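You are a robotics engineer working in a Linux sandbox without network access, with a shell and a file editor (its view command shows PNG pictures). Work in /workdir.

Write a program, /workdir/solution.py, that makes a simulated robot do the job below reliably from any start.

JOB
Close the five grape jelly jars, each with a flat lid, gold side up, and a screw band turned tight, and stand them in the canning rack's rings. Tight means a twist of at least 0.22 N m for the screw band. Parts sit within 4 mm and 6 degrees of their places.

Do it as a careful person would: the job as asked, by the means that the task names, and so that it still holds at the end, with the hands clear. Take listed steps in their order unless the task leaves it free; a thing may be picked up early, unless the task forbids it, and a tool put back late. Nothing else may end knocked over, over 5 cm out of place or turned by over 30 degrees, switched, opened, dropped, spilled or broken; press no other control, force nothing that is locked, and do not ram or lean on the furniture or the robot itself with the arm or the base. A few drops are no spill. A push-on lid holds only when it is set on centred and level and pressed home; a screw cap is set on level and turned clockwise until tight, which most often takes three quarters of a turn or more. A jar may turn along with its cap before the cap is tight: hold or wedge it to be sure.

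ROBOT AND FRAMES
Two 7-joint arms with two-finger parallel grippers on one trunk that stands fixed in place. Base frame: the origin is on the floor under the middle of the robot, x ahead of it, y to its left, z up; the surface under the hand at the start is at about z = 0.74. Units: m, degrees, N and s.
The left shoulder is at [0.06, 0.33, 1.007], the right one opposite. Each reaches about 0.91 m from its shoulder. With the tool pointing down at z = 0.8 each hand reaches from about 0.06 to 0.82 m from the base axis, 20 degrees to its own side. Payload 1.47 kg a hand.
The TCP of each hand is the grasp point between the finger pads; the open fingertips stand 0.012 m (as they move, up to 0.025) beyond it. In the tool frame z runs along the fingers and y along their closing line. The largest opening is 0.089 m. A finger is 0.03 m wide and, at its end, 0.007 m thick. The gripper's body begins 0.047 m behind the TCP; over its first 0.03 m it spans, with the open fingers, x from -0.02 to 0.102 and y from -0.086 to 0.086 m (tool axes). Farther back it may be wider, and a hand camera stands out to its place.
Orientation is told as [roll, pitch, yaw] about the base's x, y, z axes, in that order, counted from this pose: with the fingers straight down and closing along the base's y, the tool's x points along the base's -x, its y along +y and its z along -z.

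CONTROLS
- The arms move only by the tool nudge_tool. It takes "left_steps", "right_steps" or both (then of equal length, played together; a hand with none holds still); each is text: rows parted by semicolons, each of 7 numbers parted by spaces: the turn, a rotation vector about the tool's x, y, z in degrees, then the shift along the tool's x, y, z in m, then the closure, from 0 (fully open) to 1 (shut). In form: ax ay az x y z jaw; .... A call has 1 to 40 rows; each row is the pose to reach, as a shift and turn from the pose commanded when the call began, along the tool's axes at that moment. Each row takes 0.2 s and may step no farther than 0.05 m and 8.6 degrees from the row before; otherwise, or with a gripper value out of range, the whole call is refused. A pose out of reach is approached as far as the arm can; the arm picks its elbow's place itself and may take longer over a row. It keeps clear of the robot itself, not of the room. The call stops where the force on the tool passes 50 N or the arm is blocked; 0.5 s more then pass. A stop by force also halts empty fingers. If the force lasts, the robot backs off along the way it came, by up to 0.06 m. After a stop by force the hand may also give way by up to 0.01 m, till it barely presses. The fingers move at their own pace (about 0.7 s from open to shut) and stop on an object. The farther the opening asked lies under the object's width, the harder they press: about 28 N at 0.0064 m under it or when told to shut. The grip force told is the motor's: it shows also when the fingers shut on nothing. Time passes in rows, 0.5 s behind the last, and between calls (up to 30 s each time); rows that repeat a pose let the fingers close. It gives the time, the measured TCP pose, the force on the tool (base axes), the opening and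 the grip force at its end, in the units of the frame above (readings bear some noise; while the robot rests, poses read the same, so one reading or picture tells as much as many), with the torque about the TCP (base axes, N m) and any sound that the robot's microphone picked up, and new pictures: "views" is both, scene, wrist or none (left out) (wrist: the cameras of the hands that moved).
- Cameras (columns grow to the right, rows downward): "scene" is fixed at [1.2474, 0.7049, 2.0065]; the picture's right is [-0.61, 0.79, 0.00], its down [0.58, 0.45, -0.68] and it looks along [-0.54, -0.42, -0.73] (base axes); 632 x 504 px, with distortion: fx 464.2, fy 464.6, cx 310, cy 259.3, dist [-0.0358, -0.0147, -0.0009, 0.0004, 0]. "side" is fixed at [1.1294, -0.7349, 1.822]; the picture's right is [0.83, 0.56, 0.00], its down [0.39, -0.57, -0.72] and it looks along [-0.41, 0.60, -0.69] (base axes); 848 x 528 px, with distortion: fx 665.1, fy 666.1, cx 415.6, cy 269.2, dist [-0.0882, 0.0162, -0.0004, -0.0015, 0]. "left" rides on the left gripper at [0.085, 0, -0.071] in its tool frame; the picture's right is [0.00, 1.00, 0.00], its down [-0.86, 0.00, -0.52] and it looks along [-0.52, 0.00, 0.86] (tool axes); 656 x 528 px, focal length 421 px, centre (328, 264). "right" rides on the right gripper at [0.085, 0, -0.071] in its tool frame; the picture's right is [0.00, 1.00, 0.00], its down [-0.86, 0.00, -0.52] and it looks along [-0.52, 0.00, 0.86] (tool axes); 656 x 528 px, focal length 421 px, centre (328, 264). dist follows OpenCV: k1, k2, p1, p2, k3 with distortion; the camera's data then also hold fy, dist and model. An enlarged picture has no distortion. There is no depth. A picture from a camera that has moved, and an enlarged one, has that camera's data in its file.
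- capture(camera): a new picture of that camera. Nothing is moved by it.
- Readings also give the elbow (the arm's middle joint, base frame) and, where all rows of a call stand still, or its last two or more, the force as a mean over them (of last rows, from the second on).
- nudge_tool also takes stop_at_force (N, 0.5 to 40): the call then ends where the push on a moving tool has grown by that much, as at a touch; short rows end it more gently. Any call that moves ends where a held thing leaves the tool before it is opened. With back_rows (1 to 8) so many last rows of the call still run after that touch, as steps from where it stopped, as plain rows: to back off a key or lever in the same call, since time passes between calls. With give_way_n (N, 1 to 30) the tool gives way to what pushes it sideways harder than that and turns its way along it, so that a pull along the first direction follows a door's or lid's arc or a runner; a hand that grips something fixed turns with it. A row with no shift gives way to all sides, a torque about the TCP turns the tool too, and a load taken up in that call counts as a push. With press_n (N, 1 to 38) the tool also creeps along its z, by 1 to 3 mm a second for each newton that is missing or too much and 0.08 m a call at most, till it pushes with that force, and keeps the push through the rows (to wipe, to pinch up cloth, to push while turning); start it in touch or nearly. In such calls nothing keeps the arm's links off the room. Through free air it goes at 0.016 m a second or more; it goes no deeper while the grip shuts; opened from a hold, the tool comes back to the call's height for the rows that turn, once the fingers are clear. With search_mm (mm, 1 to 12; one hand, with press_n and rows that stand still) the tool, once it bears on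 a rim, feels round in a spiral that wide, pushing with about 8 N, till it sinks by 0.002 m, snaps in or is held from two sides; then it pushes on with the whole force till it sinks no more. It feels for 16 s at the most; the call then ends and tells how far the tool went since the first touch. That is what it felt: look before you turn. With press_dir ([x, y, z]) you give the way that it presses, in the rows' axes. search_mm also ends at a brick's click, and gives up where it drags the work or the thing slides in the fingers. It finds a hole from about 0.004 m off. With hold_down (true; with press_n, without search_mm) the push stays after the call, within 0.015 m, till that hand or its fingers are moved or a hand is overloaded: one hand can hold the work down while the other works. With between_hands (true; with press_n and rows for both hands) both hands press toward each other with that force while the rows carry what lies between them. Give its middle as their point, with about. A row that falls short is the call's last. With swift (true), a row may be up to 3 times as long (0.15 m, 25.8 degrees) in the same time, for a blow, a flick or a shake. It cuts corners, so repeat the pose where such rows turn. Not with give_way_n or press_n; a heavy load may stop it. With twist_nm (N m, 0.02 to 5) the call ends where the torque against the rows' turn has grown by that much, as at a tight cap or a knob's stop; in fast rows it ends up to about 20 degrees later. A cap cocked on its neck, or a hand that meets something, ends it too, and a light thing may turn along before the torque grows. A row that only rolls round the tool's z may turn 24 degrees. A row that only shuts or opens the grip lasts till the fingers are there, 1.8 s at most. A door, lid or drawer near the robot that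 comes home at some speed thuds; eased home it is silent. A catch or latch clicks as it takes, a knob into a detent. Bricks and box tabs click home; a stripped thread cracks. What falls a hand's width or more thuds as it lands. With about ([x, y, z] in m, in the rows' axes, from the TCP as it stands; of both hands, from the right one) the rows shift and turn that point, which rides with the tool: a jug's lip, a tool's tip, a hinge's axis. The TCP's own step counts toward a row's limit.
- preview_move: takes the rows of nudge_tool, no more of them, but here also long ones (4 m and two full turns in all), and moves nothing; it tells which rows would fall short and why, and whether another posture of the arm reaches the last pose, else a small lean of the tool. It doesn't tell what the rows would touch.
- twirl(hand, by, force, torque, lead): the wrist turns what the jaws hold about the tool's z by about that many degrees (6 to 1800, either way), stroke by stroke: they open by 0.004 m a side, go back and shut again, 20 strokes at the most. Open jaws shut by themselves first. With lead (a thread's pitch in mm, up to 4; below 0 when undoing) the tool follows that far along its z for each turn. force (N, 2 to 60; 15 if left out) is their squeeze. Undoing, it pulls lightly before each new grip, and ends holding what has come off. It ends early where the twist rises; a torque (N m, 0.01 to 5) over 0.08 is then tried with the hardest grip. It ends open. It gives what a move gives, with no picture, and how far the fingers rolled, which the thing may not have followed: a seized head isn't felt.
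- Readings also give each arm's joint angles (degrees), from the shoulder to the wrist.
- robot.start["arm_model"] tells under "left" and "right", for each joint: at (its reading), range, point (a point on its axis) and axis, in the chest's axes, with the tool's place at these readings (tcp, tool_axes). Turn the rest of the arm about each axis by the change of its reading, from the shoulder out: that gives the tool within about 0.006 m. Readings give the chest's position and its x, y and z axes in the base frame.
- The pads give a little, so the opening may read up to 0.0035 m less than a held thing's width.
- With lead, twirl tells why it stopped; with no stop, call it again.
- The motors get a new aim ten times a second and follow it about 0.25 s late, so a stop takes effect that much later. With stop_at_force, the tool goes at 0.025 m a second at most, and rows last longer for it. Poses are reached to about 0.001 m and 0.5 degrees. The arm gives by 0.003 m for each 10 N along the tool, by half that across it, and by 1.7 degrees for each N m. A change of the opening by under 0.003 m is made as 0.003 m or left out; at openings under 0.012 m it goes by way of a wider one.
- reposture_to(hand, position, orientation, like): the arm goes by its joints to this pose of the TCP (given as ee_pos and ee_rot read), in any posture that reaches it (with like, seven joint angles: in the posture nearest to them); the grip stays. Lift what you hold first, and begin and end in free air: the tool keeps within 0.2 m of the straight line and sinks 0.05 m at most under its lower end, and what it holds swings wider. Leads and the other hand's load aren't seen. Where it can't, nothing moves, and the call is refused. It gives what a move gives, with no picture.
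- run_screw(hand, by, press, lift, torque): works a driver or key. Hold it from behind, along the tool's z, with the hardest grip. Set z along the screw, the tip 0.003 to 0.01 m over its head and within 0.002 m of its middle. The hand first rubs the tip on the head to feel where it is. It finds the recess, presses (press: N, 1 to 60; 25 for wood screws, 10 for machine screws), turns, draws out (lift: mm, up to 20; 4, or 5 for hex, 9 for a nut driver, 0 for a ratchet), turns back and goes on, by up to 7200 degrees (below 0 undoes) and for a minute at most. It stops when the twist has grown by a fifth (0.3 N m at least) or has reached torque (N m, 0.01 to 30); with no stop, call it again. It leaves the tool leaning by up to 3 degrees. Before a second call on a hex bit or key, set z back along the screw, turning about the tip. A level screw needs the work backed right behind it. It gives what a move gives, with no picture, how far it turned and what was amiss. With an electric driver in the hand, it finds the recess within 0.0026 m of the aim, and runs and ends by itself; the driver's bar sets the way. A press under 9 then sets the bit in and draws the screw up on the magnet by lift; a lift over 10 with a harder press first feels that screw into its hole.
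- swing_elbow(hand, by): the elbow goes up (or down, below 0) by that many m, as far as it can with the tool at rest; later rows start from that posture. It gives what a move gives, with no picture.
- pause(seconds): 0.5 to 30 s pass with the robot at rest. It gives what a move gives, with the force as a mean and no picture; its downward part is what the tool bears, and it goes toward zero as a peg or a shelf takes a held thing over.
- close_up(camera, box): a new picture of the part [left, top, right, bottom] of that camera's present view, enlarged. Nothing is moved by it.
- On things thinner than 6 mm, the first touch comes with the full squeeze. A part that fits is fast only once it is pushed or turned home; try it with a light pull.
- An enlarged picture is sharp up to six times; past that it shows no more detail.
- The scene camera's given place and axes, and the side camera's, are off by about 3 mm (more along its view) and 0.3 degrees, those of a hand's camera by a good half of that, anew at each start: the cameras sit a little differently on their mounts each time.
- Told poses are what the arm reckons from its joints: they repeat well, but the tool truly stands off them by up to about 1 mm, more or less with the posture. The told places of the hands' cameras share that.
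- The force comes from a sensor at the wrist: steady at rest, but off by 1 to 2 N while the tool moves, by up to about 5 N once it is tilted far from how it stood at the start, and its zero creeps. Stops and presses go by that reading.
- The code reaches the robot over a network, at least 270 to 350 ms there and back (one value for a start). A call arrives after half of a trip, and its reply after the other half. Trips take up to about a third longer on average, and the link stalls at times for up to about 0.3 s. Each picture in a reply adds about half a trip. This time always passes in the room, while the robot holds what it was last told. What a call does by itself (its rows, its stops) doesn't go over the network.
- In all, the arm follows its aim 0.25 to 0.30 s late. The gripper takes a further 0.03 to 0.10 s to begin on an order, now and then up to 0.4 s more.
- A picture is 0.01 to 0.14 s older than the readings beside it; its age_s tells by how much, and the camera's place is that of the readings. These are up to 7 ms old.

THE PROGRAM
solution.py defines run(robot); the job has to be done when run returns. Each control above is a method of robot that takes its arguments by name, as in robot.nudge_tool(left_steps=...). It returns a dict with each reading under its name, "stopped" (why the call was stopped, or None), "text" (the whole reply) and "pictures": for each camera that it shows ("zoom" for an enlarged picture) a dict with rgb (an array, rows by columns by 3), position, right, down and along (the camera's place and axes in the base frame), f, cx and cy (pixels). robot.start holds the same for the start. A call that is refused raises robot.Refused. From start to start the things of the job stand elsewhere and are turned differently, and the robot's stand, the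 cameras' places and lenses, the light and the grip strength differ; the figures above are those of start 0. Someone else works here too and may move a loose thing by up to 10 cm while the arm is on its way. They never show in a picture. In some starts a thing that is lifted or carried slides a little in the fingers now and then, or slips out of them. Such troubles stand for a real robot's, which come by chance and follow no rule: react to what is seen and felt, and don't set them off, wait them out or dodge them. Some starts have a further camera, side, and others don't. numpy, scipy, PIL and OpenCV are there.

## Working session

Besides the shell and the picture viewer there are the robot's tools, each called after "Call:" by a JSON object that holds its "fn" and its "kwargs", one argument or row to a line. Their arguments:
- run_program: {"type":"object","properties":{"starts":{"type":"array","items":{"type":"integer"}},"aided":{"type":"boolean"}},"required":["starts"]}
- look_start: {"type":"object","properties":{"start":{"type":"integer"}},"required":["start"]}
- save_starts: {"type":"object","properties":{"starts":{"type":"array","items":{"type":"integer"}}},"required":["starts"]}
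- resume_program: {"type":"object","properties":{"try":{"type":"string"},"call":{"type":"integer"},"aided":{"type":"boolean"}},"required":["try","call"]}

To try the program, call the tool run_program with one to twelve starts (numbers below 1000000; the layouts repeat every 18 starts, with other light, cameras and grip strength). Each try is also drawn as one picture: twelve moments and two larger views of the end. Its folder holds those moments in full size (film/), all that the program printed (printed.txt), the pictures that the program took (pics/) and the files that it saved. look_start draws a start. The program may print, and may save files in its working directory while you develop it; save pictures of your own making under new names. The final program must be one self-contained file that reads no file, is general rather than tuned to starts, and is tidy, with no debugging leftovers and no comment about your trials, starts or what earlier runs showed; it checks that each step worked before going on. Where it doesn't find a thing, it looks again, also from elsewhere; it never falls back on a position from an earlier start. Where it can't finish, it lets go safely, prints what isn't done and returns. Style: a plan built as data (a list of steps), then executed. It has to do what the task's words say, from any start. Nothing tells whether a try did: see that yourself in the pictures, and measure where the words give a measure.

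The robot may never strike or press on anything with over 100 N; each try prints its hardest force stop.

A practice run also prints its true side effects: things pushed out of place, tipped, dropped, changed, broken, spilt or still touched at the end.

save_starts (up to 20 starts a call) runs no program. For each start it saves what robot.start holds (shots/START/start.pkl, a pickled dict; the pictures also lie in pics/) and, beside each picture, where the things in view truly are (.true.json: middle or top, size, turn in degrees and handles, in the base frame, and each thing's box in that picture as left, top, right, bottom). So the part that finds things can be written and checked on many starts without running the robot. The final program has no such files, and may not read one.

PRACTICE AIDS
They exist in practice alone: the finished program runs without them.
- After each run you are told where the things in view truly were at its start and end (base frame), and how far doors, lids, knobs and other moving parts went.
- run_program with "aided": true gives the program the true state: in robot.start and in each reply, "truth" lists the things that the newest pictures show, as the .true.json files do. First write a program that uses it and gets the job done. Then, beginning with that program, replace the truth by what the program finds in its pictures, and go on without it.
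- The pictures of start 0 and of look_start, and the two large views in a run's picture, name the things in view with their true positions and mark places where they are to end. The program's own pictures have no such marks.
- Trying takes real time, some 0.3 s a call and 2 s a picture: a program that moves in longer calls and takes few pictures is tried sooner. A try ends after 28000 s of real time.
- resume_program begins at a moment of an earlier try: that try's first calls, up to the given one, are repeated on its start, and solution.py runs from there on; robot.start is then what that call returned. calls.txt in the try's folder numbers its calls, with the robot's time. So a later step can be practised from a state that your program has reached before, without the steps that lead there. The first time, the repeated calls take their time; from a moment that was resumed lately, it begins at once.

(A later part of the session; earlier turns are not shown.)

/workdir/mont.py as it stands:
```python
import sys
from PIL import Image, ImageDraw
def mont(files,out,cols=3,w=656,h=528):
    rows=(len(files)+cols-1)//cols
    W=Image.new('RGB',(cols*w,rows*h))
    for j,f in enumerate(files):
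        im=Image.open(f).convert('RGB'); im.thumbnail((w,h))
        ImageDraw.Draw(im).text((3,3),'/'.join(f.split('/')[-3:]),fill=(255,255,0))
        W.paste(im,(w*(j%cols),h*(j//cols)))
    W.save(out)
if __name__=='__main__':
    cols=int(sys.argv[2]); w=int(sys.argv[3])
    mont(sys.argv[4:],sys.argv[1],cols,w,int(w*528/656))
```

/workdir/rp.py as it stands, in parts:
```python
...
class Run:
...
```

Call:
{"fn": "run_program", "kwargs": {
  "starts": [1,2,3,4,5,7,10,11,12,13,15,17],
  "aided": true
}}

```text
start 1: the program ran to its end; ended at 1414 s after 652 calls; force stops 0; side effects: none; picture: runs/019_start1/film.png
truly, at the start (base frame, m): canning rack middle [0.648, 0.135, 0.771], turned -10.0 degrees; grape jelly jar middle [0.451, 0.438, 0.796], turned 6.0 degrees; flat lid middle [0.62, -0.055, 0.758], turned -90.0 degrees; grape jelly jar middle [0.482, 0.34, 0.796], turned -81.0 degrees; flat lid middle [0.62, -0.145, 0.758], turned -90.0 degrees; grape jelly jar middle [0.56, 0.42, 0.796], turned -90.0 degrees; flat lid middle [0.62, -0.235, 0.758], turned -90.0 degrees; grape jelly jar middle [0.63, 0.518, 0.796], turned -27.0 degrees; flat lid middle [0.701, -0.1, 0.758], turned -90.0 degrees; grape jelly jar middle [0.622, 0.325, 0.796], turned 69.0 degrees; flat lid middle [0.701, -0.19, 0.758], turned -90.0 degrees; screw band middle [0.458, -0.055, 0.757], turned -90.0 degrees; screw band middle [0.458, -0.145, 0.757], turned -90.0 degrees; screw band middle [0.458, -0.235, 0.757], turned -90.0 degrees; screw band middle [0.538, -0.1, 0.757], turned -90.0 degrees; screw band middle [0.538, -0.19, 0.757], turned -90.0 degrees
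truly, at the end (base frame, m): canning rack middle [0.648, 0.135, 0.771], turned -10.0 degrees; grape jelly jar middle [0.594, 0.082, 0.793], turned -36.0 degrees; flat lid middle [0.722, 0.145, 0.841], turned -42.0 degrees; grape jelly jar middle [0.722, 0.145, 0.793], turned -89.0 degrees; flat lid middle [0.681, 0.068, 0.841], turned 60.0 degrees; grape jelly jar middle [0.661, 0.208, 0.793], turned -113.0 degrees; flat lid middle [0.594, 0.082, 0.841], turned -3.0 degrees; grape jelly jar middle [0.58, 0.17, 0.793], turned 7.0 degrees; flat lid middle [0.661, 0.208, 0.841], turned -26.0 degrees; grape jelly jar middle [0.681, 0.067, 0.793], turned 95.0 degrees; flat lid middle [0.58, 0.17, 0.841], turned 74.0 degrees; screw band middle [0.722, 0.145, 0.836], turned -93.0 degrees; screw band middle [0.661, 0.208, 0.836], turned 70.0 degrees; screw band middle [0.58, 0.17, 0.836], turned 68.0 degrees; screw band middle [0.681, 0.067, 0.836], turned -1.0 degrees; screw band middle [0.594, 0.082, 0.836], turned -14.0 degrees
All five jars are closed tight and stand in the rack.
calls 652 clock 1413.3 real 3152

start 2: the program ran to its end; ended at 1435 s after 666 calls; force stops 0; side effects: none; picture: runs/019_start2/film.png
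truly, at the start (base frame, m): canning rack middle [0.629, 0.041, 0.771], turned 84.0 degrees; grape jelly jar middle [0.497, 0.416, 0.796], turned 73.0 degrees; flat lid middle [0.62, -0.153, 0.758], turned -89.0 degrees; grape jelly jar middle [0.467, 0.249, 0.796], turned 88.0 degrees; flat lid middle [0.621, -0.243, 0.758], turned -89.0 degrees; grape jelly jar middle [0.56, 0.32, 0.796], turned -90.0 degrees; flat lid middle [0.622, -0.333, 0.758], turned -89.0 degrees; grape jelly jar middle [0.672, 0.425, 0.796], turned 160.0 degrees; flat lid middle [0.701, -0.198, 0.758], turned -89.0 degrees; grape jelly jar middle [0.638, 0.24, 0.796], turned -98.0 degrees; flat lid middle [0.702, -0.288, 0.758], turned -89.0 degrees; screw band middle [0.458, -0.155, 0.757], turned -89.0 degrees; screw band middle [0.459, -0.245, 0.757], turned -89.0 degrees; screw band middle [0.46, -0.335, 0.757], turned -89.0 degrees; screw band middle [0.538, -0.199, 0.757], turned -89.0 degrees; screw band middle [0.539, -0.289, 0.757], turned -89.0 degrees
truly, at the end (base frame, m): canning rack middle [0.629, 0.041, 0.771], turned 84.0 degrees; grape jelly jar middle [0.614, 0.115, 0.793], turned 40.0 degrees; flat lid middle [0.695, 0.077, 0.841], turned -45.0 degrees; grape jelly jar middle [0.695, 0.077, 0.793], turned 78.0 degrees; flat lid middle [0.685, -0.01, 0.841], turned -26.0 degrees; grape jelly jar middle [0.599, -0.028, 0.793], turned -124.0 degrees; flat lid middle [0.556, 0.051, 0.841], turned -61.0 degrees; grape jelly jar middle [0.556, 0.05, 0.793], turned 51.0 degrees; flat lid middle [0.599, -0.028, 0.841], turned -49.0 degrees; grape jelly jar middle [0.686, -0.011, 0.793], turned -130.0 degrees; flat lid middle [0.614, 0.115, 0.841], turned 5.0 degrees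; screw band middle [0.695, 0.077, 0.836], turned 57.0 degrees; screw band middle [0.599, -0.028, 0.836], turned 42.0 degrees; screw band middle [0.556, 0.05, 0.836], turned -64.0 degrees; screw band middle [0.686, -0.011, 0.836], turned -87.0 degrees; screw band middle [0.614, 0.115, 0.836], turned 1.0 degrees
All five jars are closed tight and stand in the rack.
calls 666 clock 1434.8 real 3206

start 3: the program ran to its end; ended at 1477 s after 681 calls; force stops 0; side effects: none; picture: runs/019_start3/film.png
truly, at the start (base frame, m): canning rack middle [0.661, 0.201, 0.771], turned 4.0 degrees; grape jelly jar middle [0.609, 0.573, 0.796], turned -51.0 degrees; flat lid middle [0.67, -0.005, 0.758], turned -90.0 degrees; grape jelly jar middle [0.532, 0.39, 0.796], turned -81.0 degrees; flat lid middle [0.67, -0.095, 0.758], turned -90.0 degrees; grape jelly jar middle [0.61, 0.47, 0.796], turned -90.0 degrees; flat lid middle [0.67, -0.185, 0.758], turned -90.0 degrees; grape jelly jar middle [0.73, 0.482, 0.796], turned -14.0 degrees; flat lid middle [0.751, -0.05, 0.758], turned -90.0 degrees; grape jelly jar middle [0.709, 0.384, 0.796], turned -115.0 degrees; flat lid middle [0.751, -0.14, 0.758], turned -90.0 degrees; screw band middle [0.508, -0.005, 0.757], turned -90.0 degrees; screw band middle [0.508, -0.095, 0.757], turned -90.0 degrees; screw band middle [0.508, -0.185, 0.757], turned -90.0 degrees; screw band middle [0.588, -0.05, 0.757], turned -90.0 degrees; screw band middle [0.588, -0.14, 0.757], turned -90.0 degrees
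truly, at the end (base frame, m): canning rack middle [0.661, 0.201, 0.771], turned 4.0 degrees; grape jelly jar middle [0.621, 0.138, 0.793], turned -95.0 degrees; flat lid middle [0.731, 0.229, 0.841], turned -40.0 degrees; grape jelly jar middle [0.731, 0.229, 0.793], turned -87.0 degrees; flat lid middle [0.657, 0.275, 0.841], turned -7.0 degrees; grape jelly jar middle [0.709, 0.144, 0.793], turned 178.0 degrees; flat lid middle [0.588, 0.219, 0.841], turned 25.0 degrees; grape jelly jar middle [0.588, 0.219, 0.793], turned -19.0 degrees; flat lid middle [0.709, 0.144, 0.841], turned -82.0 degrees; grape jelly jar middle [0.657, 0.275, 0.793], turned -145.0 degrees; flat lid middle [0.621, 0.138, 0.841], turned -17.0 degrees; screw band middle [0.731, 0.229, 0.836], turned 70.0 degrees; screw band middle [0.709, 0.144, 0.836], turned 10.0 degrees; screw band middle [0.621, 0.138, 0.836], turned -22.0 degrees; screw band middle [0.657, 0.275, 0.836], turned -29.0 degrees; screw band middle [0.588, 0.219, 0.836], turned 13.0 degrees
All five jars are closed tight and stand in the rack.
calls 681 clock 1475.9 real 3332

start 4: the program ran to its end; ended at 1443 s after 692 calls; force stops 0; side effects: none; picture: runs/019_start4/film.png
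truly, at the start (base frame, m): canning rack middle [0.71, 0.136, 0.771], turned -89.0 degrees; grape jelly jar middle [0.635, 0.51, 0.796], turned 70.0 degrees; flat lid middle [0.715, -0.05, 0.758], turned -88.0 degrees; grape jelly jar middle [0.623, 0.325, 0.796], turned 36.0 degrees; flat lid middle [0.718, -0.14, 0.758], turned -88.0 degrees; grape jelly jar middle [0.66, 0.42, 0.796], turned -90.0 degrees; flat lid middle [0.721, -0.23, 0.758], turned -88.0 degrees; grape jelly jar middle [0.801, 0.509, 0.793], turned 100.0 degrees; flat lid middle [0.798, -0.093, 0.758], turned -88.0 degrees; grape jelly jar middle [0.752, 0.352, 0.796], turned 57.0 degrees; flat lid middle [0.8, -0.183, 0.758], turned -88.0 degrees; screw band middle [0.553, -0.055, 0.757], turned -88.0 degrees; screw band middle [0.556, -0.145, 0.757], turned -88.0 degrees; screw band middle [0.559, -0.235, 0.757], turned -88.0 degrees; screw band middle [0.635, -0.098, 0.757], turned -88.0 degrees; screw band middle [0.637, -0.188, 0.757], turned -88.0 degrees
truly, at the end (base frame, m): canning rack middle [0.71, 0.136, 0.771], turned -89.0 degrees; grape jelly jar middle [0.648, 0.179, 0.793], turned 38.0 degrees; flat lid middle [0.785, 0.139, 0.841], turned -56.0 degrees; grape jelly jar middle [0.785, 0.138, 0.793], turned -4.0 degrees; flat lid middle [0.733, 0.209, 0.841], turned -100.0 degrees; grape jelly jar middle [0.736, 0.065, 0.793], turned -12.0 degrees; flat lid middle [0.647, 0.179, 0.841], turned -1.0 degrees; grape jelly jar middle [0.651, 0.09, 0.793], turned 52.0 degrees; flat lid middle [0.735, 0.065, 0.841], turned 29.0 degrees; grape jelly jar middle [0.733, 0.208, 0.793], turned -1.0 degrees; flat lid middle [0.652, 0.09, 0.841], turned -39.0 degrees; screw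 band middle [0.785, 0.138, 0.836], turned 56.0 degrees; screw band middle [0.736, 0.065, 0.836], turned 120.0 degrees; screw band middle [0.651, 0.09, 0.836], turned -41.0 degrees; screw band middle [0.733, 0.208, 0.836], turned -91.0 degrees; screw band middle [0.648, 0.179, 0.836], turned -6.0 degrees
Setback at "tighten the band of jar 1": it found no way there; nothing moved
Setback at "bring jar 5 to the work place": something slipped out of the left hand
All five jars are closed tight and stand in the rack.
calls 692 clock 1442.2 real 3232

start 5: the program ran to its end; ended at 1524 s after 691 calls; force stops 0; side effects: none; picture: runs/019_start5/film.png
truly, at the start (base frame, m): canning rack middle [0.683, 0.189, 0.771], turned -91.0 degrees; grape jelly jar middle [0.608, 0.572, 0.796], turned 0.0 degrees; flat lid middle [0.67, -0.005, 0.758], turned -90.0 degrees; grape jelly jar middle [0.558, 0.375, 0.796], turned 143.0 degrees; flat lid middle [0.67, -0.095, 0.758], turned -90.0 degrees; grape jelly jar middle [0.602, 0.471, 0.796], turned -90.0 degrees; flat lid middle [0.67, -0.185, 0.758], turned -90.0 degrees; grape jelly jar middle [0.72, 0.551, 0.796], turned 125.0 degrees; flat lid middle [0.751, -0.05, 0.758], turned -90.0 degrees; grape jelly jar middle [0.696, 0.427, 0.796], turned 2.0 degrees; flat lid middle [0.751, -0.14, 0.758], turned -90.0 degrees; screw band middle [0.508, -0.005, 0.757], turned -90.0 degrees; screw band middle [0.508, -0.095, 0.757], turned -90.0 degrees; screw band middle [0.508, -0.185, 0.757], turned -90.0 degrees; screw band middle [0.588, -0.05, 0.757], turned -90.0 degrees; screw band middle [0.588, -0.14, 0.757], turned -90.0 degrees
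truly, at the end (base frame, m): canning rack middle [0.683, 0.189, 0.771], turned -91.0 degrees; grape jelly jar middle [0.621, 0.233, 0.793], turned -35.0 degrees; flat lid middle [0.759, 0.187, 0.841], turned -11.0 degrees; grape jelly jar middle [0.758, 0.187, 0.793], turned 126.0 degrees; flat lid middle [0.707, 0.259, 0.841], turned -57.0 degrees; grape jelly jar middle [0.707, 0.259, 0.793], turned 179.0 degrees; flat lid middle [0.621, 0.233, 0.841], turned 6.0 degrees; grape jelly jar middle [0.621, 0.145, 0.793], turned 47.0 degrees; flat lid middle [0.704, 0.117, 0.841], turned -104.0 degrees; grape jelly jar middle [0.705, 0.117, 0.793], turned -95.0 degrees; flat lid middle [0.621, 0.145, 0.841], turned -46.0 degrees; screw band middle [0.758, 0.187, 0.836], turned 58.0 degrees; screw band middle [0.705, 0.117, 0.836], turned -94.0 degrees; screw band middle [0.621, 0.145, 0.836], turned -52.0 degrees; screw band middle [0.707, 0.259, 0.836], turned -80.0 degrees; screw band middle [0.621, 0.233, 0.836], turned -5.0 degrees
Setback at "set a band on jar 3": the right fingers did not close on their part
All five jars are closed tight and stand in the rack.
calls 691 clock 1523.7 real 3347

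start 7: the program ran to its end; ended at 1403 s after 667 calls; force stops 0; side effects: none; picture: runs/019_start7/film.png
truly, at the start (base frame, m): canning rack middle [0.676, 0.076, 0.771], turned -91.0 degrees; grape jelly jar middle [0.493, 0.474, 0.796], turned 157.0 degrees; flat lid middle [0.67, -0.105, 0.758], turned -90.0 degrees; grape jelly jar middle [0.532, 0.29, 0.796], turned -81.0 degrees; flat lid middle [0.67, -0.195, 0.758], turned -90.0 degrees; grape jelly jar middle [0.61, 0.37, 0.796], turned -90.0 degrees; flat lid middle [0.67, -0.285, 0.758], turned -90.0 degrees; grape jelly jar middle [0.751, 0.467, 0.793], turned -119.0 degrees; flat lid middle [0.751, -0.15, 0.758], turned -90.0 degrees; grape jelly jar middle [0.706, 0.275, 0.796], turned -128.0 degrees; flat lid middle [0.751, -0.24, 0.758], turned -90.0 degrees; screw band middle [0.508, -0.105, 0.757], turned -90.0 degrees; screw band middle [0.508, -0.195, 0.757], turned -90.0 degrees; screw band middle [0.508, -0.285, 0.757], turned -90.0 degrees; screw band middle [0.588, -0.15, 0.757], turned -90.0 degrees; screw band middle [0.588, -0.24, 0.757], turned -90.0 degrees
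truly, at the end (base frame, m): canning rack middle [0.676, 0.076, 0.771], turned -91.0 degrees; grape jelly jar middle [0.614, 0.033, 0.793], turned 110.0 degrees; flat lid middle [0.751, 0.074, 0.841], turned -54.0 degrees; grape jelly jar middle [0.752, 0.075, 0.793], turned -95.0 degrees; flat lid middle [0.698, 0.004, 0.841], turned -73.0 degrees; grape jelly jar middle [0.699, 0.148, 0.793], turned -150.0 degrees; flat lid middle [0.614, 0.033, 0.841], turned -9.0 degrees; grape jelly jar middle [0.616, 0.122, 0.793], turned -81.0 degrees; flat lid middle [0.699, 0.148, 0.841], turned -73.0 degrees; grape jelly jar middle [0.698, 0.004, 0.793], turned 142.0 degrees; flat lid middle [0.616, 0.122, 0.841], turned 69.0 degrees; screw band middle [0.752, 0.075, 0.836], turned 58.0 degrees; screw band middle [0.699, 0.148, 0.836], turned 22.0 degrees; screw band middle [0.616, 0.122, 0.836], turned 67.0 degrees; screw band middle [0.698, 0.004, 0.836], turned -121.0 degrees; screw band middle [0.614, 0.033, 0.836], turned -14.0 degrees
All five jars are closed tight and stand in the rack.
calls 667 clock 1402.4 real 3285

start 10: the program ran to its end; ended at 1421 s after 668 calls; force stops 0; side effects: none; picture: runs/019_start10/film.png
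truly, at the start (base frame, m): canning rack middle [0.688, 0.134, 0.771], turned 85.0 degrees; grape jelly jar middle [0.502, 0.411, 0.796], turned 158.0 degrees; flat lid middle [0.67, -0.055, 0.758], turned -90.0 degrees; grape jelly jar middle [0.605, 0.382, 0.796], turned 68.0 degrees; flat lid middle [0.67, -0.145, 0.758], turned -90.0 degrees; grape jelly jar middle [0.638, 0.477, 0.796], turned -101.0 degrees; flat lid middle [0.67, -0.235, 0.758], turned -90.0 degrees; grape jelly jar middle [0.742, 0.49, 0.796], turned -61.0 degrees; flat lid middle [0.751, -0.1, 0.758], turned -90.0 degrees; grape jelly jar middle [0.7, 0.384, 0.796], turned -109.0 degrees; flat lid middle [0.751, -0.19, 0.758], turned -90.0 degrees; screw band middle [0.508, -0.055, 0.757], turned -90.0 degrees; screw band middle [0.508, -0.145, 0.757], turned -90.0 degrees; screw band middle [0.508, -0.235, 0.757], turned -90.0 degrees; screw band middle [0.588, -0.1, 0.757], turned -90.0 degrees; screw band middle [0.588, -0.19, 0.757], turned -90.0 degrees
truly, at the end (base frame, m): canning rack middle [0.688, 0.134, 0.771], turned 85.0 degrees; grape jelly jar middle [0.745, 0.084, 0.793], turned 87.0 degrees; flat lid middle [0.754, 0.173, 0.841], turned -39.0 degrees; grape jelly jar middle [0.754, 0.173, 0.793], turned 40.0 degrees; flat lid middle [0.744, 0.084, 0.841], turned -90.0 degrees; grape jelly jar middle [0.66, 0.065, 0.793], turned -139.0 degrees; flat lid middle [0.66, 0.065, 0.841], turned -5.0 degrees; grape jelly jar middle [0.613, 0.14, 0.793], turned -166.0 degrees; flat lid middle [0.673, 0.208, 0.841], turned -23.0 degrees; grape jelly jar middle [0.672, 0.208, 0.793], turned -126.0 degrees; flat lid middle [0.613, 0.14, 0.841], turned -74.0 degrees; screw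 band middle [0.754, 0.173, 0.836], turned 60.0 degrees; screw band middle [0.672, 0.208, 0.836], turned 60.0 degrees; screw band middle [0.613, 0.14, 0.836], turned -79.0 degrees; screw band middle [0.745, 0.084, 0.836], turned -89.0 degrees; screw band middle [0.66, 0.065, 0.836], turned -14.0 degrees
All five jars are closed tight and stand in the rack.
calls 668 clock 1420.0 real 3243

start 11: the program ran to its end; ended at 1409 s after 681 calls; force stops 0; side effects: none; picture: runs/019_start11/film.png
truly, at the start (base frame, m): canning rack middle [0.71, 0.143, 0.771], turned -90.0 degrees; grape jelly jar middle [0.591, 0.519, 0.796], turned 52.0 degrees; flat lid middle [0.72, -0.055, 0.758], turned -90.0 degrees; grape jelly jar middle [0.567, 0.394, 0.796], turned 102.0 degrees; flat lid middle [0.72, -0.145, 0.758], turned -90.0 degrees; grape jelly jar middle [0.66, 0.42, 0.796], turned -90.0 degrees; flat lid middle [0.72, -0.235, 0.758], turned -90.0 degrees; grape jelly jar middle [0.78, 0.465, 0.796], turned 37.0 degrees; flat lid middle [0.801, -0.1, 0.758], turned -90.0 degrees; grape jelly jar middle [0.756, 0.348, 0.796], turned -74.0 degrees; flat lid middle [0.801, -0.19, 0.758], turned -90.0 degrees; screw band middle [0.544, 0.02, 0.749], turned -172.0 degrees; screw band middle [0.558, -0.145, 0.757], turned -90.0 degrees; screw band middle [0.558, -0.235, 0.757], turned -90.0 degrees; screw band middle [0.638, -0.1, 0.757], turned -90.0 degrees; screw band middle [0.638, -0.19, 0.757], turned -90.0 degrees
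truly, at the end (base frame, m): canning rack middle [0.71, 0.143, 0.771], turned -90.0 degrees; grape jelly jar middle [0.649, 0.186, 0.793], turned 19.0 degrees; flat lid middle [0.787, 0.144, 0.841], turned -54.0 degrees; grape jelly jar middle [0.787, 0.144, 0.793], turned 81.0 degrees; flat lid middle [0.732, 0.215, 0.841], turned -46.0 degrees; grape jelly jar middle [0.733, 0.072, 0.793], turned -49.0 degrees; flat lid middle [0.648, 0.186, 0.841], turned -1.0 degrees; grape jelly jar middle [0.65, 0.099, 0.793], turned -26.0 degrees; flat lid middle [0.733, 0.071, 0.841], turned 34.0 degrees; grape jelly jar middle [0.732, 0.215, 0.793], turned -135.0 degrees; flat lid middle [0.65, 0.099, 0.841], turned -38.0 degrees; screw band middle [0.787, 0.144, 0.836], turned -135.0 degrees; screw band middle [0.733, 0.072, 0.836], turned 118.0 degrees; screw band middle [0.65, 0.099, 0.836], turned -43.0 degrees; screw band middle [0.732, 0.215, 0.836], turned -93.0 degrees; screw band middle [0.649, 0.186, 0.836], turned -7.0 degrees
Setback at "set a band on jar 1": the right fingers did not close on their part
All five jars are closed tight and stand in the rack.
calls 681 clock 1408.5 real 3165

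start 12: the program ran to its end; ended at 1460 s after 683 calls; force stops 0; side effects: none; picture: runs/019_start12/film.png
truly, at the start (base frame, m): canning rack middle [0.598, 0.164, 0.771], turned -87.0 degrees; grape jelly jar middle [0.479, 0.517, 0.796], turned -116.0 degrees; flat lid middle [0.62, -0.055, 0.758], turned -90.0 degrees; grape jelly jar middle [0.468, 0.406, 0.796], turned -82.0 degrees; flat lid middle [0.62, -0.145, 0.758], turned -90.0 degrees; grape jelly jar middle [0.59, 0.472, 0.796], turned -107.0 degrees; flat lid middle [0.62, -0.235, 0.758], turned -90.0 degrees; grape jelly jar middle [0.716, 0.518, 0.796], turned -152.0 degrees; flat lid middle [0.701, -0.1, 0.758], turned -90.0 degrees; grape jelly jar middle [0.584, 0.378, 0.796], turned 62.0 degrees; flat lid middle [0.701, -0.19, 0.758], turned -90.0 degrees; screw band middle [0.458, -0.055, 0.757], turned -90.0 degrees; screw band middle [0.458, -0.145, 0.757], turned -90.0 degrees; screw band middle [0.458, -0.235, 0.757], turned -90.0 degrees; screw band middle [0.538, -0.1, 0.757], turned -90.0 degrees; screw band middle [0.538, -0.19, 0.757], turned -90.0 degrees
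truly, at the end (base frame, m): canning rack middle [0.598, 0.164, 0.771], turned -87.0 degrees; grape jelly jar middle [0.533, 0.205, 0.793], turned -135.0 degrees; flat lid middle [0.672, 0.169, 0.841], turned -39.0 degrees; grape jelly jar middle [0.616, 0.237, 0.793], turned -143.0 degrees; flat lid middle [0.616, 0.236, 0.841], turned -53.0 degrees; grape jelly jar middle [0.625, 0.095, 0.793], turned 174.0 degrees; flat lid middle [0.533, 0.205, 0.841], turned 9.0 degrees; grape jelly jar middle [0.539, 0.116, 0.793], turned 157.0 degrees; flat lid middle [0.625, 0.095, 0.841], turned -97.0 degrees; grape jelly jar middle [0.672, 0.169, 0.793], turned 81.0 degrees; flat lid middle [0.539, 0.117, 0.841], turned -31.0 degrees; screw band middle [0.672, 0.169, 0.836], turned -111.0 degrees; screw band middle [0.625, 0.095, 0.836], turned 1.0 degrees; screw band middle [0.539, 0.116, 0.836], turned -39.0 degrees; screw band middle [0.616, 0.237, 0.836], turned -85.0 degrees; screw band middle [0.533, 0.205, 0.836], turned -1.0 degrees
Setback at "bring jar 1 to the work place": a part is not where it was seen
All five jars are closed tight and stand in the rack.
calls 683 clock 1459.3 real 3345

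start 13: the program ran to its end; ended at 1490 s after 675 calls; force stops 0; side effects: none; picture: runs/019_start13/film.png
truly, at the start (base frame, m): canning rack middle [0.733, 0.235, 0.771], turned -9.0 degrees; grape jelly jar middle [0.54, 0.62, 0.796], turned -114.0 degrees; flat lid middle [0.67, 0.045, 0.758], turned -90.0 degrees; grape jelly jar middle [0.524, 0.439, 0.796], turned 58.0 degrees; flat lid middle [0.67, -0.045, 0.758], turned -90.0 degrees; grape jelly jar middle [0.603, 0.528, 0.796], turned -100.0 degrees; flat lid middle [0.67, -0.135, 0.758], turned -90.0 degrees; grape jelly jar middle [0.727, 0.588, 0.796], turned 167.0 degrees; flat lid middle [0.751, 0.0, 0.758], turned -90.0 degrees; grape jelly jar middle [0.689, 0.462, 0.796], turned 135.0 degrees; flat lid middle [0.751, -0.09, 0.758], turned -90.0 degrees; screw band middle [0.53, 0.11, 0.753], turned 93.0 degrees; screw band middle [0.508, -0.045, 0.757], turned -90.0 degrees; screw band middle [0.517, -0.183, 0.755], turned -113.0 degrees; screw band middle [0.588, 0.0, 0.757], turned -90.0 degrees; screw band middle [0.588, -0.09, 0.757], turned -90.0 degrees
truly, at the end (base frame, m): canning rack middle [0.733, 0.235, 0.771], turned -9.0 degrees; grape jelly jar middle [0.665, 0.268, 0.793], turned -152.0 degrees; flat lid middle [0.807, 0.247, 0.841], turned -57.0 degrees; grape jelly jar middle [0.807, 0.247, 0.793], turned 28.0 degrees; flat lid middle [0.744, 0.308, 0.841], turned -50.0 degrees; grape jelly jar middle [0.769, 0.169, 0.793], turned -85.0 degrees; flat lid middle [0.665, 0.268, 0.841], turned 3.0 degrees; grape jelly jar middle [0.681, 0.181, 0.793], turned 101.0 degrees; flat lid middle [0.769, 0.169, 0.841], turned 16.0 degrees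; grape jelly jar middle [0.744, 0.308, 0.793], turned 110.0 degrees; flat lid middle [0.681, 0.182, 0.841], turned -39.0 degrees; screw band middle [0.807, 0.247, 0.836], turned 111.0 degrees; screw band middle [0.769, 0.169, 0.836], turned 37.0 degrees; screw band middle [0.681, 0.181, 0.836], turned -62.0 degrees; screw band middle [0.744, 0.308, 0.836], turned -43.0 degrees; screw band middle [0.665, 0.268, 0.836], turned -8.0 degrees
All five jars are closed tight and stand in the rack.
calls 675 clock 1489.6 real 3441

start 15: the program ran to its end; ended at 1366 s after 655 calls; force stops 0; side effects: none; picture: runs/019_start15/film.png
truly, at the start (base frame, m): canning rack middle [0.61, 0.14, 0.771], turned -90.0 degrees; grape jelly jar middle [0.482, 0.5, 0.796], turned -104.0 degrees; flat lid middle [0.62, -0.055, 0.758], turned -90.0 degrees; grape jelly jar middle [0.464, 0.402, 0.796], turned -9.0 degrees; flat lid middle [0.62, -0.145, 0.758], turned -90.0 degrees; grape jelly jar middle [0.56, 0.42, 0.796], turned -90.0 degrees; flat lid middle [0.62, -0.235, 0.758], turned -90.0 degrees; grape jelly jar middle [0.701, 0.5, 0.793], turned 59.0 degrees; flat lid middle [0.701, -0.1, 0.758], turned -90.0 degrees; grape jelly jar middle [0.58, 0.313, 0.796], turned -174.0 degrees; flat lid middle [0.701, -0.19, 0.758], turned -90.0 degrees; screw band middle [0.458, -0.055, 0.757], turned -90.0 degrees; screw band middle [0.458, -0.145, 0.757], turned -90.0 degrees; screw band middle [0.458, -0.235, 0.757], turned -90.0 degrees; screw band middle [0.538, -0.1, 0.757], turned -90.0 degrees; screw band middle [0.538, -0.19, 0.757], turned -90.0 degrees
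truly, at the end (base frame, m): canning rack middle [0.61, 0.14, 0.771], turned -90.0 degrees; grape jelly jar middle [0.548, 0.184, 0.793], turned -143.0 degrees; flat lid middle [0.686, 0.14, 0.841], turned -40.0 degrees; grape jelly jar middle [0.634, 0.211, 0.793], turned -101.0 degrees; flat lid middle [0.634, 0.211, 0.841], turned -24.0 degrees; grape jelly jar middle [0.632, 0.069, 0.793], turned 164.0 degrees; flat lid middle [0.548, 0.184, 0.841], turned 9.0 degrees; grape jelly jar middle [0.55, 0.096, 0.793], turned -13.0 degrees; flat lid middle [0.632, 0.069, 0.841], turned -107.0 degrees; grape jelly jar middle [0.686, 0.14, 0.793], turned -150.0 degrees; flat lid middle [0.55, 0.096, 0.841], turned -31.0 degrees; screw band middle [0.686, 0.14, 0.836], turned 68.0 degrees; screw band middle [0.632, 0.069, 0.836], turned -10.0 degrees; screw band middle [0.55, 0.096, 0.836], turned -39.0 degrees; screw band middle [0.634, 0.211, 0.836], turned -86.0 degrees; screw band middle [0.548, 0.184, 0.836], turned -1.0 degrees
All five jars are closed tight and stand in the rack.
calls 655 clock 1365.6 real 3207

start 17: the program ran to its end; ended at 1402 s after 655 calls; force stops 0; side effects: none; picture: runs/019_start17/film.png
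truly, at the start (base frame, m): canning rack middle [0.624, 0.138, 0.771], turned -92.0 degrees; grape jelly jar middle [0.453, 0.437, 0.796], turned 61.0 degrees; flat lid middle [0.62, -0.055, 0.758], turned -90.0 degrees; grape jelly jar middle [0.528, 0.328, 0.796], turned 57.0 degrees; flat lid middle [0.62, -0.145, 0.758], turned -90.0 degrees; grape jelly jar middle [0.56, 0.42, 0.796], turned -90.0 degrees; flat lid middle [0.62, -0.235, 0.758], turned -90.0 degrees; grape jelly jar middle [0.703, 0.498, 0.793], turned -100.0 degrees; flat lid middle [0.701, -0.1, 0.758], turned -90.0 degrees; grape jelly jar middle [0.653, 0.356, 0.796], turned -10.0 degrees; flat lid middle [0.701, -0.19, 0.758], turned -90.0 degrees; screw band middle [0.444, 0.002, 0.754], turned 103.0 degrees; screw band middle [0.458, -0.145, 0.757], turned -90.0 degrees; screw band middle [0.511, -0.286, 0.755], turned 70.0 degrees; screw band middle [0.538, -0.1, 0.757], turned -90.0 degrees; screw band middle [0.538, -0.19, 0.757], turned -90.0 degrees
truly, at the end (base frame, m): canning rack middle [0.624, 0.138, 0.771], turned -92.0 degrees; grape jelly jar middle [0.644, 0.065, 0.793], turned -48.0 degrees; flat lid middle [0.699, 0.135, 0.841], turned -44.0 degrees; grape jelly jar middle [0.699, 0.135, 0.793], turned 7.0 degrees; flat lid middle [0.65, 0.209, 0.841], turned -56.0 degrees; grape jelly jar middle [0.565, 0.184, 0.793], turned -117.0 degrees; flat lid middle [0.565, 0.185, 0.841], turned 7.0 degrees; grape jelly jar middle [0.562, 0.096, 0.793], turned -169.0 degrees; flat lid middle [0.644, 0.065, 0.841], turned -109.0 degrees; grape jelly jar middle [0.65, 0.209, 0.793], turned -74.0 degrees; flat lid middle [0.562, 0.096, 0.841], turned -32.0 degrees; screw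 band middle [0.699, 0.135, 0.836], turned 161.0 degrees; screw band middle [0.644, 0.065, 0.836], turned -80.0 degrees; screw band middle [0.562, 0.096, 0.836], turned 131.0 degrees; screw band middle [0.65, 0.209, 0.836], turned -88.0 degrees; screw band middle [0.565, 0.184, 0.836], turned -14.0 degrees
All five jars are closed tight and stand in the rack.
calls 655 clock 1401.4 real 3137
```

```bash
cd /workdir; cp final.py keep_v2.py; cat > tr.sh <<'E'
#!/bin/bash
# tr.sh rundir before after width : context of each trouble
grep -B${2:-8} -A${3:-3} TROUBLE runs/$1/log.txt | sed -e 's/ \[[-0-9,]*\] r[0-9]*//' -e "s/{'stop_at_force': /{F/" | cut -c1-${4:-220}
E
chmod +x tr.sh; ./tr.sh 019_start4 12 30 200; grep -B6 -A22 REFUSED runs/019_start4/log.txt | cut -c1-200
```

```text
== bring jar 5 to the work place call 543 real 2675 in calls 2538
544 nudge l 1  t 1146.0 [0.6463,0.1797,0.894] [0.0,-0.1,165.7] [0.4,1.0,0.0] tz -0.02 w 0.0888 0.0 
545 nudge l 5  t 1147.9 [0.6455,0.1793,0.9703] [0.0,0.1,165.8] [0.5,1.1,0.0] tz -0.01 w 0.0888 0.1 
546 repos l 1  t 1149.7 [0.5789,0.4305,1.1698] [0.1,31.0,-179.9] [0.5,1.2,0.4] tz -0.11 w 0.0888 0.1 
   survey 547 ('jar', [(807, 509)])
548 repos l 1  t 1152.3 [0.5382,0.1368,1.0803] [0.1,30.8,-179.8] [0.6,1.5,0.1] tz -0.13 w 0.0888 0.0 
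550 nudge l 16  t 1157.1 [0.8085,0.5086,0.9053] [-0.2,20.3,-166.7] [0.5,0.9,0.3] tz -0.05 w 0.0888 0.0 
   fit 551 jar [0.8119 0.5099 0.838 ] tilt 10.8 score 0.81 moved [ 4.9  0.9 -6. ] ERR [ 2.  -0.6 -2.1] 13
552 nudge l 3  t 1159.4 [0.8069,0.509,0.874] [-0.7,19.1,-166.9] [0.2,0.9,0.2] tz -0.05 w 0.0775 0.2 
553 nudge l 14 {F6} t 1163.1 [0.8074,0.509,0.812] [-0.7,19.1,-166.9] [0.3,0.8,0.0] tz -0.05 w 0.0775 0.0 
554 nudge l 1  t 1165.1 [0.8073,0.5095,0.8124] [-0.7,19.1,-166.9] [0.0,1.3,0.1] tz -0.06 w 0.0637 22.6 
555 nudge l 3  t 1166.5 [0.8084,0.5088,0.832] [-0.7,19.4,-166.9] [0.5,1.2,0.5] tz -0.06 w 0.0639 0.1 
!!!! TROUBLE 555 something slipped out of the left hand
== RECOVER call 555 stage 0
556 nudge l 1  t 1168.6 [0.8086,0.5084,0.83] [-0.6,19.4,-166.9] [0.2,1.1,0.1] tz -0.06 w 0.078 0.0 
557 nudge l 9  t 1171.2 [0.8074,0.509,0.9677] [-0.6,19.4,-166.8] [0.3,0.9,-0.1] tz -0.05 w 0.078 0.1 
558 repos l 1  t 1174.1 [0.4198,0.4302,1.02] [0.1,10.1,-180.0] [0.3,0.9,0.1] tz -0.04 w 0.078 0.1 
559 nudge r 1  t 1175.2 [0.4302,-0.3001,1.0203] [0.1,-0.1,-170.0] [0.3,0.1,0.2] tz -0.01 w 0.0888 0.0 
560 repos r 1  t 1176.5 [0.4201,-0.4309,1.02] [-0.3,10.3,179.8] [0.0,-0.2,0.5] tz 0.0 w 0.0888 0.0 
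   recovered stage 0 None
== bring jar 5 to the work place call 560 real 2719 in calls 2581
561 nudge l 1  t 1177.7 [0.42,0.4304,1.0199] [0.1,10.0,-179.9] [0.5,1.0,0.0] tz -0.05 w 0.0888 0.1 
562 repos l 1  t 1179.5 [0.5802,0.4302,1.1705] [0.0,31.1,-180.0] [0.3,1.0,0.0] tz -0.1 w 0.0888 0.0 
   survey 563 ('jar', [(808, 507)])
564 repos l 1  t 1182.8 [0.5388,0.1375,1.0793] [0.1,30.8,-179.8] [0.4,1.2,0.1] tz -0.11 w 0.0888 0.0 
566 nudge l 17  t 1188.4 [0.8094,0.5054,0.9059] [-0.3,20.1,163.1] [0.4,0.7,0.0] tz -0.06 w 0.0888 0.1 
   fit 567 jar [0.8128 0.5075 0.8377] tilt 11.1 score 0.84 moved [ 4.8  0.5 -6.3] ERR [ 0.6  1.8 -2.4] 12
568 nudge l 3  t 1190.9 [0.8077,0.5081,0.8771] [2.0,28.9,164.5] [0.2,1.0,-0.1] tz -0.09 w 0.078 0.1 
569 nudge l 14 {F6} t 1194.6 [0.8084,0.5086,0.8136] [2.0,28.9,164.4] [0.4,1.0,0.3] tz -0.11 w 0.078 0.0 
570 nudge l 1  t 1196.3 [0.8085,0.5081,0.814] [2.0,29.0,164.4] [0.2,0.6,1.9] tz -0.11 w 0.0616 22.7 
571 nudge l 3  t 1197.9 [0.8084,0.5085,0.8277] [2.0,28.9,164.5] [0.6,0.9,-3.8] tz -0.1 w 0.0616 23.2 
572 nudge l 28  t 1204.4 [0.5349,0.1029,0.8261] [0.1,40.2,154.4] [0.6,0.9,-3.8] tz -0.14 w 0.0616 22.4 
573 nudge l 18 {F3.0} t 1207.8 [0.5359,0.1016,0.8122] [0.1,40.2,154.4] [0.7,1.2,-3.0] tz -0.14 w 0.0616 22.7 {'stopped': 'stopped in row 13 (left hand): the force on the tool changed by as much as was
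574 nudge l 1  t 1209.2 [0.5357,0.1018,0.812] [0.1,40.2,154.3] [0.6,1.1,0.1] tz -0.15 w 0.0752 0.0 
575 nudge l 5  t 1211.1 [0.5363,0.1017,0.8923] [0.1,40.2,154.3] [0.9,1.0,0.4] tz -0.15 w 0.0752 0.1 
   fit 576 jar [0.535  0.1012 0.8355] tilt 0.2 score 0.77 moved [-1.  -0.8 -0.5] ERR [-0.1  0.4 -0.5] 0
577 nudge l 5  t 1214.1 [0.5363,0.1023,0.9697] [0.0,40.2,154.2] [0.5,0.9,-0.2] tz -0.15 w 0.0752 0.0 
578 repos l 1  t 1216.4 [0.4198,0.4307,1.0201] [0.2,9.9,-179.8] [0.4,1.1,0.1] tz -0.04 w 0.0752 0.1 
== lay a lid on jar 5 call 578 real 2779 in calls 2640
579 repos r 1  t 1218.2 [0.5397,-0.1382,1.1704] [0.1,30.8,-180.0] [0.2,0.1,0.9] tz 0.0 w 0.0888 0.1 
   survey 580 ('lid', [(797, -182)]) ('band', [(558, -233)])
581 nudge r 15  t 1223.0 [0.7991,-0.1827,0.8203] [0.0,20.3,-168.8] [0.2,-0.1,0.6] tz -0.01 w 0.0888 0.0 
   fit 582 lid [ 0.8    -0.1827  0.7601] tilt 0.7 score 0.76 moved [ 3.  -0.7  0.1] ERR [0.  0.3 0.1] 0
97 nudge r 1  t 221.1 [0.5438,0.1232,0.853] [0.1,-0.2,-91.8] [0.3,0.1,0.1] tz -0.01 w 0.0796 0.0 [25,49,29,70,-23,67,-34] r2 
98 nudge r 5  t 223.1 [0.5448,0.1231,0.9134] [0.2,-0.2,-91.7] [0.3,0.2,0.0] tz -0.01 w 0.0796 0.1 [26,46,29,64,-22,75,-35] r2 
   fit 99 band [0.5439 0.1249 0.8455] tilt 0.3 score 0.83 moved [-0.7 -0.  -1. ] ERR [-0.1  0.8  0. ] 0
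== tighten the band of jar 1 call 99 real 440 in calls 372
100 nudge r 4  t 226.7 [0.5447,0.1231,0.9691] [0.1,-0.2,-91.7] [0.4,0.1,0.1] tz -0.01 w 0.0888 0.0 [28,46,29,54,-21,84,-36] r4 
101 repos r 1  t 229.8 [0.4501,-0.0996,1.0001] [-0.1,0.0,-160.1] [0.4,0.1,0.0] tz -0.01 w 0.0888 0.0 [16,-4,14,116,1,68,10] r4 
102 reposture_to REFUSED it found no way there; nothing moved
== RECOVER call 102 stage 4
103 nudge l 1  t 231.3 [0.4201,0.43,1.0197] [-0.1,10.0,179.9] [0.3,0.2,0.0] tz -0.02 w 0.0883 0.1 [-3,-29,-12,137,-4,61,-13] r2 
104 repos l 1  t 232.4 [0.4201,0.43,1.0197] [-0.1,10.0,179.9] [0.3,0.3,0.0] tz -0.02 w 0.0883 0.0 [-3,-29,-12,137,-4,61,-13] r1 
105 nudge r 1  t 233.4 [0.4501,-0.0997,1.0001] [-0.1,0.0,-160.1] [0.3,0.1,0.0] tz 0.01 w 0.0888 0.1 [16,-4,14,116,1,68,10] r2 
106 repos r 1  t 235.1 [0.4197,-0.4297,1.02] [-0.1,10.2,180.0] [0.2,0.1,-0.2] tz 0.0 w 0.0888 0.0 [-4,-29,-11,138,-3,61,-13] r2 
107 repos l 1  t 237.9 [0.6509,0.1401,0.9901] [-0.1,31.0,179.9] [-0.1,0.6,-0.2] tz -0.05 w 0.0883 0.0 [11,10,9,112,-23,30,37] r4 
   rack 108 [0.7095 0.1371 0.7376] 1.4 score 0.84 moved [-1.3 -2.1 -1.1] ERR [-0.5  1.1 -2.4] 0.4
109 nudge l 9  t 242.1 [0.5436,0.1235,0.9106] [-0.1,10.1,157.3] [0.3,0.5,0.1] tz -0.02 w 0.0883 0.0 [8,8,16,120,-4,42,3] r5 
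   fit 110 band [0.5439 0.1246 0.8436] tilt 0.2 score 0.8 moved [-0.  -0.3 -2.9] ERR [-0.2  0.6 -1.9] 0
111 nudge l 4  t 245.6 [0.5441,0.1241,0.9706] [-0.1,10.1,157.3] [0.2,0.6,0.0] tz -0.02 w 0.0883 0.0 [7,4,16,115,-2,51,2] r4 
112 repos l 1  t 248.0 [0.4204,0.4285,1.0203] [0.0,10.1,179.9] [0.1,0.4,-0.1] tz -0.01 w 0.0883 0.1 [-3,-29,-12,137,-4,61,-12] r4 
   recovered stage 4 Fit(top=array([0.54385713, 0.1245984 , 0.836     ]), axis=array([0., 0., 1.]), score=0.0)
== tighten the band of jar 1 call 112 real 478 in calls 407
113 repos r 1  t 249.6 [0.4488,-0.0967,0.9991] [0.2,-0.3,-159.8] [0.1,0.2,-0.2] tz 0.0 w 0.0888 0.1 [15,-4,16,116,1,68,10] r2 
114 repos r 1  t 254.1 [0.4587,0.0261,0.9759] [1.8,82.8,-166.4] [0.0,-0.6,-0.1] tz 0.09 w 0.0888 0.0 [36,0,21,143,-124,59,150] r6 
115 nudge r 8  t 256.6 [0.4587,0.1074,0.8063] [-2.6,83.4,-170.3] [0.2,-0.4,-0.4] tz 0.07 w 0.0888 0.0 [44,40,21,125,-131,82,158] r3 
   fit 116 band [0.5432 0.1239 0.8449] tilt 0.2 score 0.62 moved [-0.7 -0.7 -1.6] ERR [-0.8 -0.1 -0.6] 0
117 nudge r 17 {'stop_at_force': 8} t 262.8 [0.5362,0.1227,0.7954] [0.3,83.0,-167.5] [-0.1,-0.5,-0.1] tz 0.07 w 0.0888 0.1 [40,46,17,112,-137,74,155] r8 
118 nudge r 1  t 264.8 [0.536,0.1226,0.7957] [0.8,83.0,-167.5] [0.1,-0.5,-0.2] tz 0.08 w 0.0612 23.2 [41,46,18,112,-136,74,155] r5 
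119 nudge l 12  t 269.0 [0.5433,0.1264,0.9054] [-0.2,0.1,-167.8] [0.4,0.3,-0.1] tz -0.01 w 0.0764 0.1 [12,14,12,110,-4,56,38] r13 
   fit 120 band [0.5438 0.1257 0.8438] tilt 0.4 score 0.81 moved [-0.1  1.1 -0.2] ERR [-0.3  0.8 -1.7] 0
121 nudge l 8  t 273.3 [0.5443,0.1259,0.8764] [-0.1,-0.2,-116.0] [0.3,0.5,0.3] tz -0.01 w 0.0764 0.0 [17,16,6,112,-2,52,88] r12 
```

```bash
cd /workdir && for s in 5 11 12; do echo "--- $s"; ./tr.sh 019_start$s 7 1 200; done; grep -l heard runs/019*/log.txt; grep -h heard runs/019*/log.txt | cut -c1-250 | head
```

```text
--- 5
   fit 327 lid [0.4835 0.1163 0.8383] tilt 1.1 score 0.75 moved [-0.   1.1  0.3] ERR [-0.5 -0.7  0.3] 0
== set a band on jar 3 call 327 real 1640 in calls 1538
328 nudge r 28  t 738.3 [0.5065,-0.0971,0.8243] [0.1,0.1,127.8] [0.9,0.3,-0.4] tz 0.01 w 0.0884 0.0 
   fit 329 band [ 0.5076 -0.0961  0.7647] tilt 0.5 score 0.78 moved [ 0.6  0.9 -0.8] ERR [-0.4 -1.1 -0.8] 0
330 nudge r 3  t 742.1 [0.5084,-0.0959,0.7976] [0.0,-0.3,127.3] [0.8,0.4,-0.3] tz 0.01 w 0.0796 0.1 
331 nudge r 7 {F6} t 744.5 [0.507,-0.0958,0.7719] [0.3,0.1,127.8] [0.9,0.4,-0.3] tz 0.02 w 0.0796 0.0 
332 nudge r 1  t 746.2 [0.5077,-0.0965,0.7724] [0.1,0.1,127.8] [0.3,0.5,0.8] tz 0.02 w 0.0 21.4 
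!!!! TROUBLE 332 the right fingers did not close on their part
== RECOVER call 332 stage 3
--- 11
   fit 82 lid [0.5348 0.1223 0.8372] tilt 0.9 score 0.75 moved [-0.3 -0.5 -0.8] ERR [-0.1  0.3 -0.8] 0
== set a band on jar 1 call 82 real 375 in calls 313
83 nudge r 13  t 190.2 [0.5431,0.0157,0.8249] [0.0,0.0,-144.7] [0.0,0.1,0.1] tz 0.0 w 0.0888 0.0 
   fit 84 band [0.5438 0.0207 0.7562] tilt 0.3 score 0.83 moved [-0.2  4.7 -9.3] ERR [-0.3  0.7 -1.3] 0
85 nudge r 3  t 193.8 [0.5442,0.0208,0.7885] [0.0,-0.1,-133.9] [-0.2,0.2,-0.1] tz -0.01 w 0.0801 0.0 
86 nudge r 7 {F6} t 195.9 [0.5437,0.0202,0.7639] [0.0,-0.1,-134.0] [-0.5,0.2,0.3] tz -0.01 w 0.0801 0.1 
87 nudge r 1  t 197.6 [0.5439,0.0204,0.765] [-0.1,0.1,-134.0] [-1.5,-0.9,4.4] tz -0.01 w 0.0112 28.3 
!!!! TROUBLE 87 the right fingers did not close on their part
== RECOVER call 87 stage 3
--- 12
   mount [-0.3  0.1  0.7] [-0.    0.01  0.01] misfit 0.29
== bring jar 1 to the work place call 38 real 180 in calls 142
39 repos l 1  t 103.8 [0.5798,0.4297,1.17] [-0.1,30.9,-180.0] [-0.4,0.2,-0.2] tz -0.01 w 0.0889 0.0 
   survey 40 ('jar', [(584, 378), (467, 405), (589, 471), (479, 515), (713, 516)])
41 repos l 1  t 106.3 [0.4264,0.1645,1.0794] [0.1,31.1,179.9] [0.2,0.1,-0.3] tz 0.0 w 0.0889 0.1 
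43 nudge l 15  t 111.0 [0.5831,0.3789,0.9048] [0.0,0.1,-134.6] [0.1,0.1,-0.1] tz 0.0 w 0.0889 0.0 
   fit 44 jar [0.584  0.3779 0.844 ] tilt 1.2 score 0.5 moved [-0.  -0.1  0. ] ERR [0.8 0.5 0.1] 0
!!!! TROUBLE 44 a part is not where it was seen
== RECOVER call 44 stage 0
```

```bash
cd /workdir && grep "^55[45] " runs/019_start4/log.txt; grep -A14 "TROUBLE" runs/019_start5/log.txt | grep -i "survey\|fit"; grep "survey" runs/019_start5/log.txt | grep lid | cut -c1-200; grep "survey" runs/019_start11/log.txt | grep lid | cut -c1-200| head -4; sed -n '/== set a band on jar 1 call 100/,+14p' runs/019_start11/log.txt | cut -c1-200; grep -n "== set a band" runs/019_start11/log.txt | head -3; ls runs/019_start11/ | head -30 | tr '\n' ' '; head -3 runs/019_start11/calls.txt
```

```text
554 nudge l 1  t 1165.1 [0.8073,0.5095,0.8124] [-0.7,19.1,-166.9] [0.0,1.3,0.1] tz -0.06 w 0.0637 22.6 [-18,59,8,59,-10,43,4] r4 
555 nudge l 3  t 1166.5 [0.8084,0.5088,0.832] [-0.7,19.4,-166.9] [0.5,1.2,0.5] tz -0.06 w 0.0639 0.1 [-18,57,8,59,-9,45,4] r3 
   fit 341 band [0.4837 0.1162 0.8328] tilt 5.6 score 0.43 moved [  0.2  -0.1 -13.7] ERR [-80.  143.8  67.4] 0
   fit 341 lid [0.4841 0.1169 0.8387] tilt 1.0 score 0.74 moved [0.6 0.6 0.7] ERR [ 0.1 -0.1  0.7] 0
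   recovered stage 2 Fit(top=array([0.4840995 , 0.11691633, 0.836     ]), axis=array([0., 0., 1.]), score=0.0)
   survey 4 ('lid', [(669, -189), (750, -144), (669, -99), (750, -54), (669, -9)]) ('band', [(506, -189), (587, -144), (507, -99), (586, -54), (506, -9)])
   survey 57 ('lid', [(668, -187), (749, -143), (669, -98), (749, -53), (669, -9)]) ('band', [(508, -187), (588, -142), (508, -98), (587, -54), (508, -8)])
   survey 178 ('lid', [(669, -187), (749, -143), (669, -98), (749, -53)]) ('band', [(508, -187), (588, -142), (508, -97), (587, -53)])
   survey 300 ('lid', [(669, -187), (749, -143), (749, -53)]) ('band', [(508, -187), (588, -142), (507, -97)])
   survey 357 ('lid', [(668, -187), (749, -143)]) ('band', [(508, -188), (588, -142), (563, -29)])
   survey 455 ('lid', [(669, -187), (749, -143)]) ('band', [(508, -187), (588, -142)])
   survey 577 ('lid', [(749, -143)]) ('band', [(508, -187)])
   survey 4 ('lid', [(719, -233), (799, -188), (719, -144), (799, -100), (719, -55)]) ('band', [(560, -233), (640, -188), (560, -144), (640, -99), (546, 17)])
   survey 57 ('lid', [(718, -234), (798, -190), (718, -145), (799, -100), (718, -56)]) ('band', [(559, -234), (638, -190), (559, -145), (638, -100), (544, 16)])
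   survey 112 ('lid', [(718, -234), (798, -190), (718, -145), (798, -100)]) ('band', [(558, -234), (638, -190), (558, -145), (638, -100), (526, 36)])
   survey 209 ('lid', [(720, -234), (800, -190), (719, -145), (800, -100)]) ('band', [(558, -234), (639, -190), (559, -145), (639, -100)])
91:== set a band on jar 1 call 82 real 375 in calls 313
123:== set a band on jar 1 call 108 real 468 in calls 402
254:== set a band on jar 2 call 234 real 1045 in calls 960
calls.txt film film.png fit_0012.jpg fit_0014.jpg fit_0016.jpg fit_0018.jpg fit_0020.jpg fit_0022.jpg fit_0026.jpg fit_0028.jpg fit_0030.jpg fit_0032.jpg fit_0034.jpg fit_0036.jpg fit_0044.jpg fit_0053.jpg fit_0059.jpg fit_0065.jpg fit_0066.jpg fit_0072.jpg fit_0082.jpg fit_0084.jpg fit_0094.jpg fit_0096.jpg fit_0108.jpg fit_0114.jpg fit_0120.jpg fit_0121.jpg fit_0130.jpg 1 3.7 s reposture_to
2 7.3 s reposture_to
3 9.0 s reposture_to
```

```bash
cd /workdir && cat > pc.py <<'E'
import sys
from rp import *
from mont import mont
# pc.py out cols w run:call ...  (call = picture call, or f123 for a fit overlay; nearest later picture)
files=[]
for a in sys.argv[4:]:
    pre,c=a.split(':'); r=Run(pre)
    if c[0]=='f': files.append(r.d+'/fit_%04d.jpg'%int(c[1:]))
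    else: files.append(r.pic[min(k for k in r.pic if k>=int(c))])
w=int(sys.argv[3]); mont(files,sys.argv[1],int(sys.argv[2]),w,int(w*528/656))
E
grep "survey" runs/019_start5/log.txt | grep lid | awk '{print $2}' | tr '\n' ' '; grep "survey" runs/019_start11/log.txt | grep lid | awk '{print $2}' | tr '\n' ' '; python3 pc.py v/a.png 3 500 019_start12:f44 019_start11:f84 019_start4:f551
```

```text
4 57 178 300 357 455 577 4 57 112 209 327 448 571 
```

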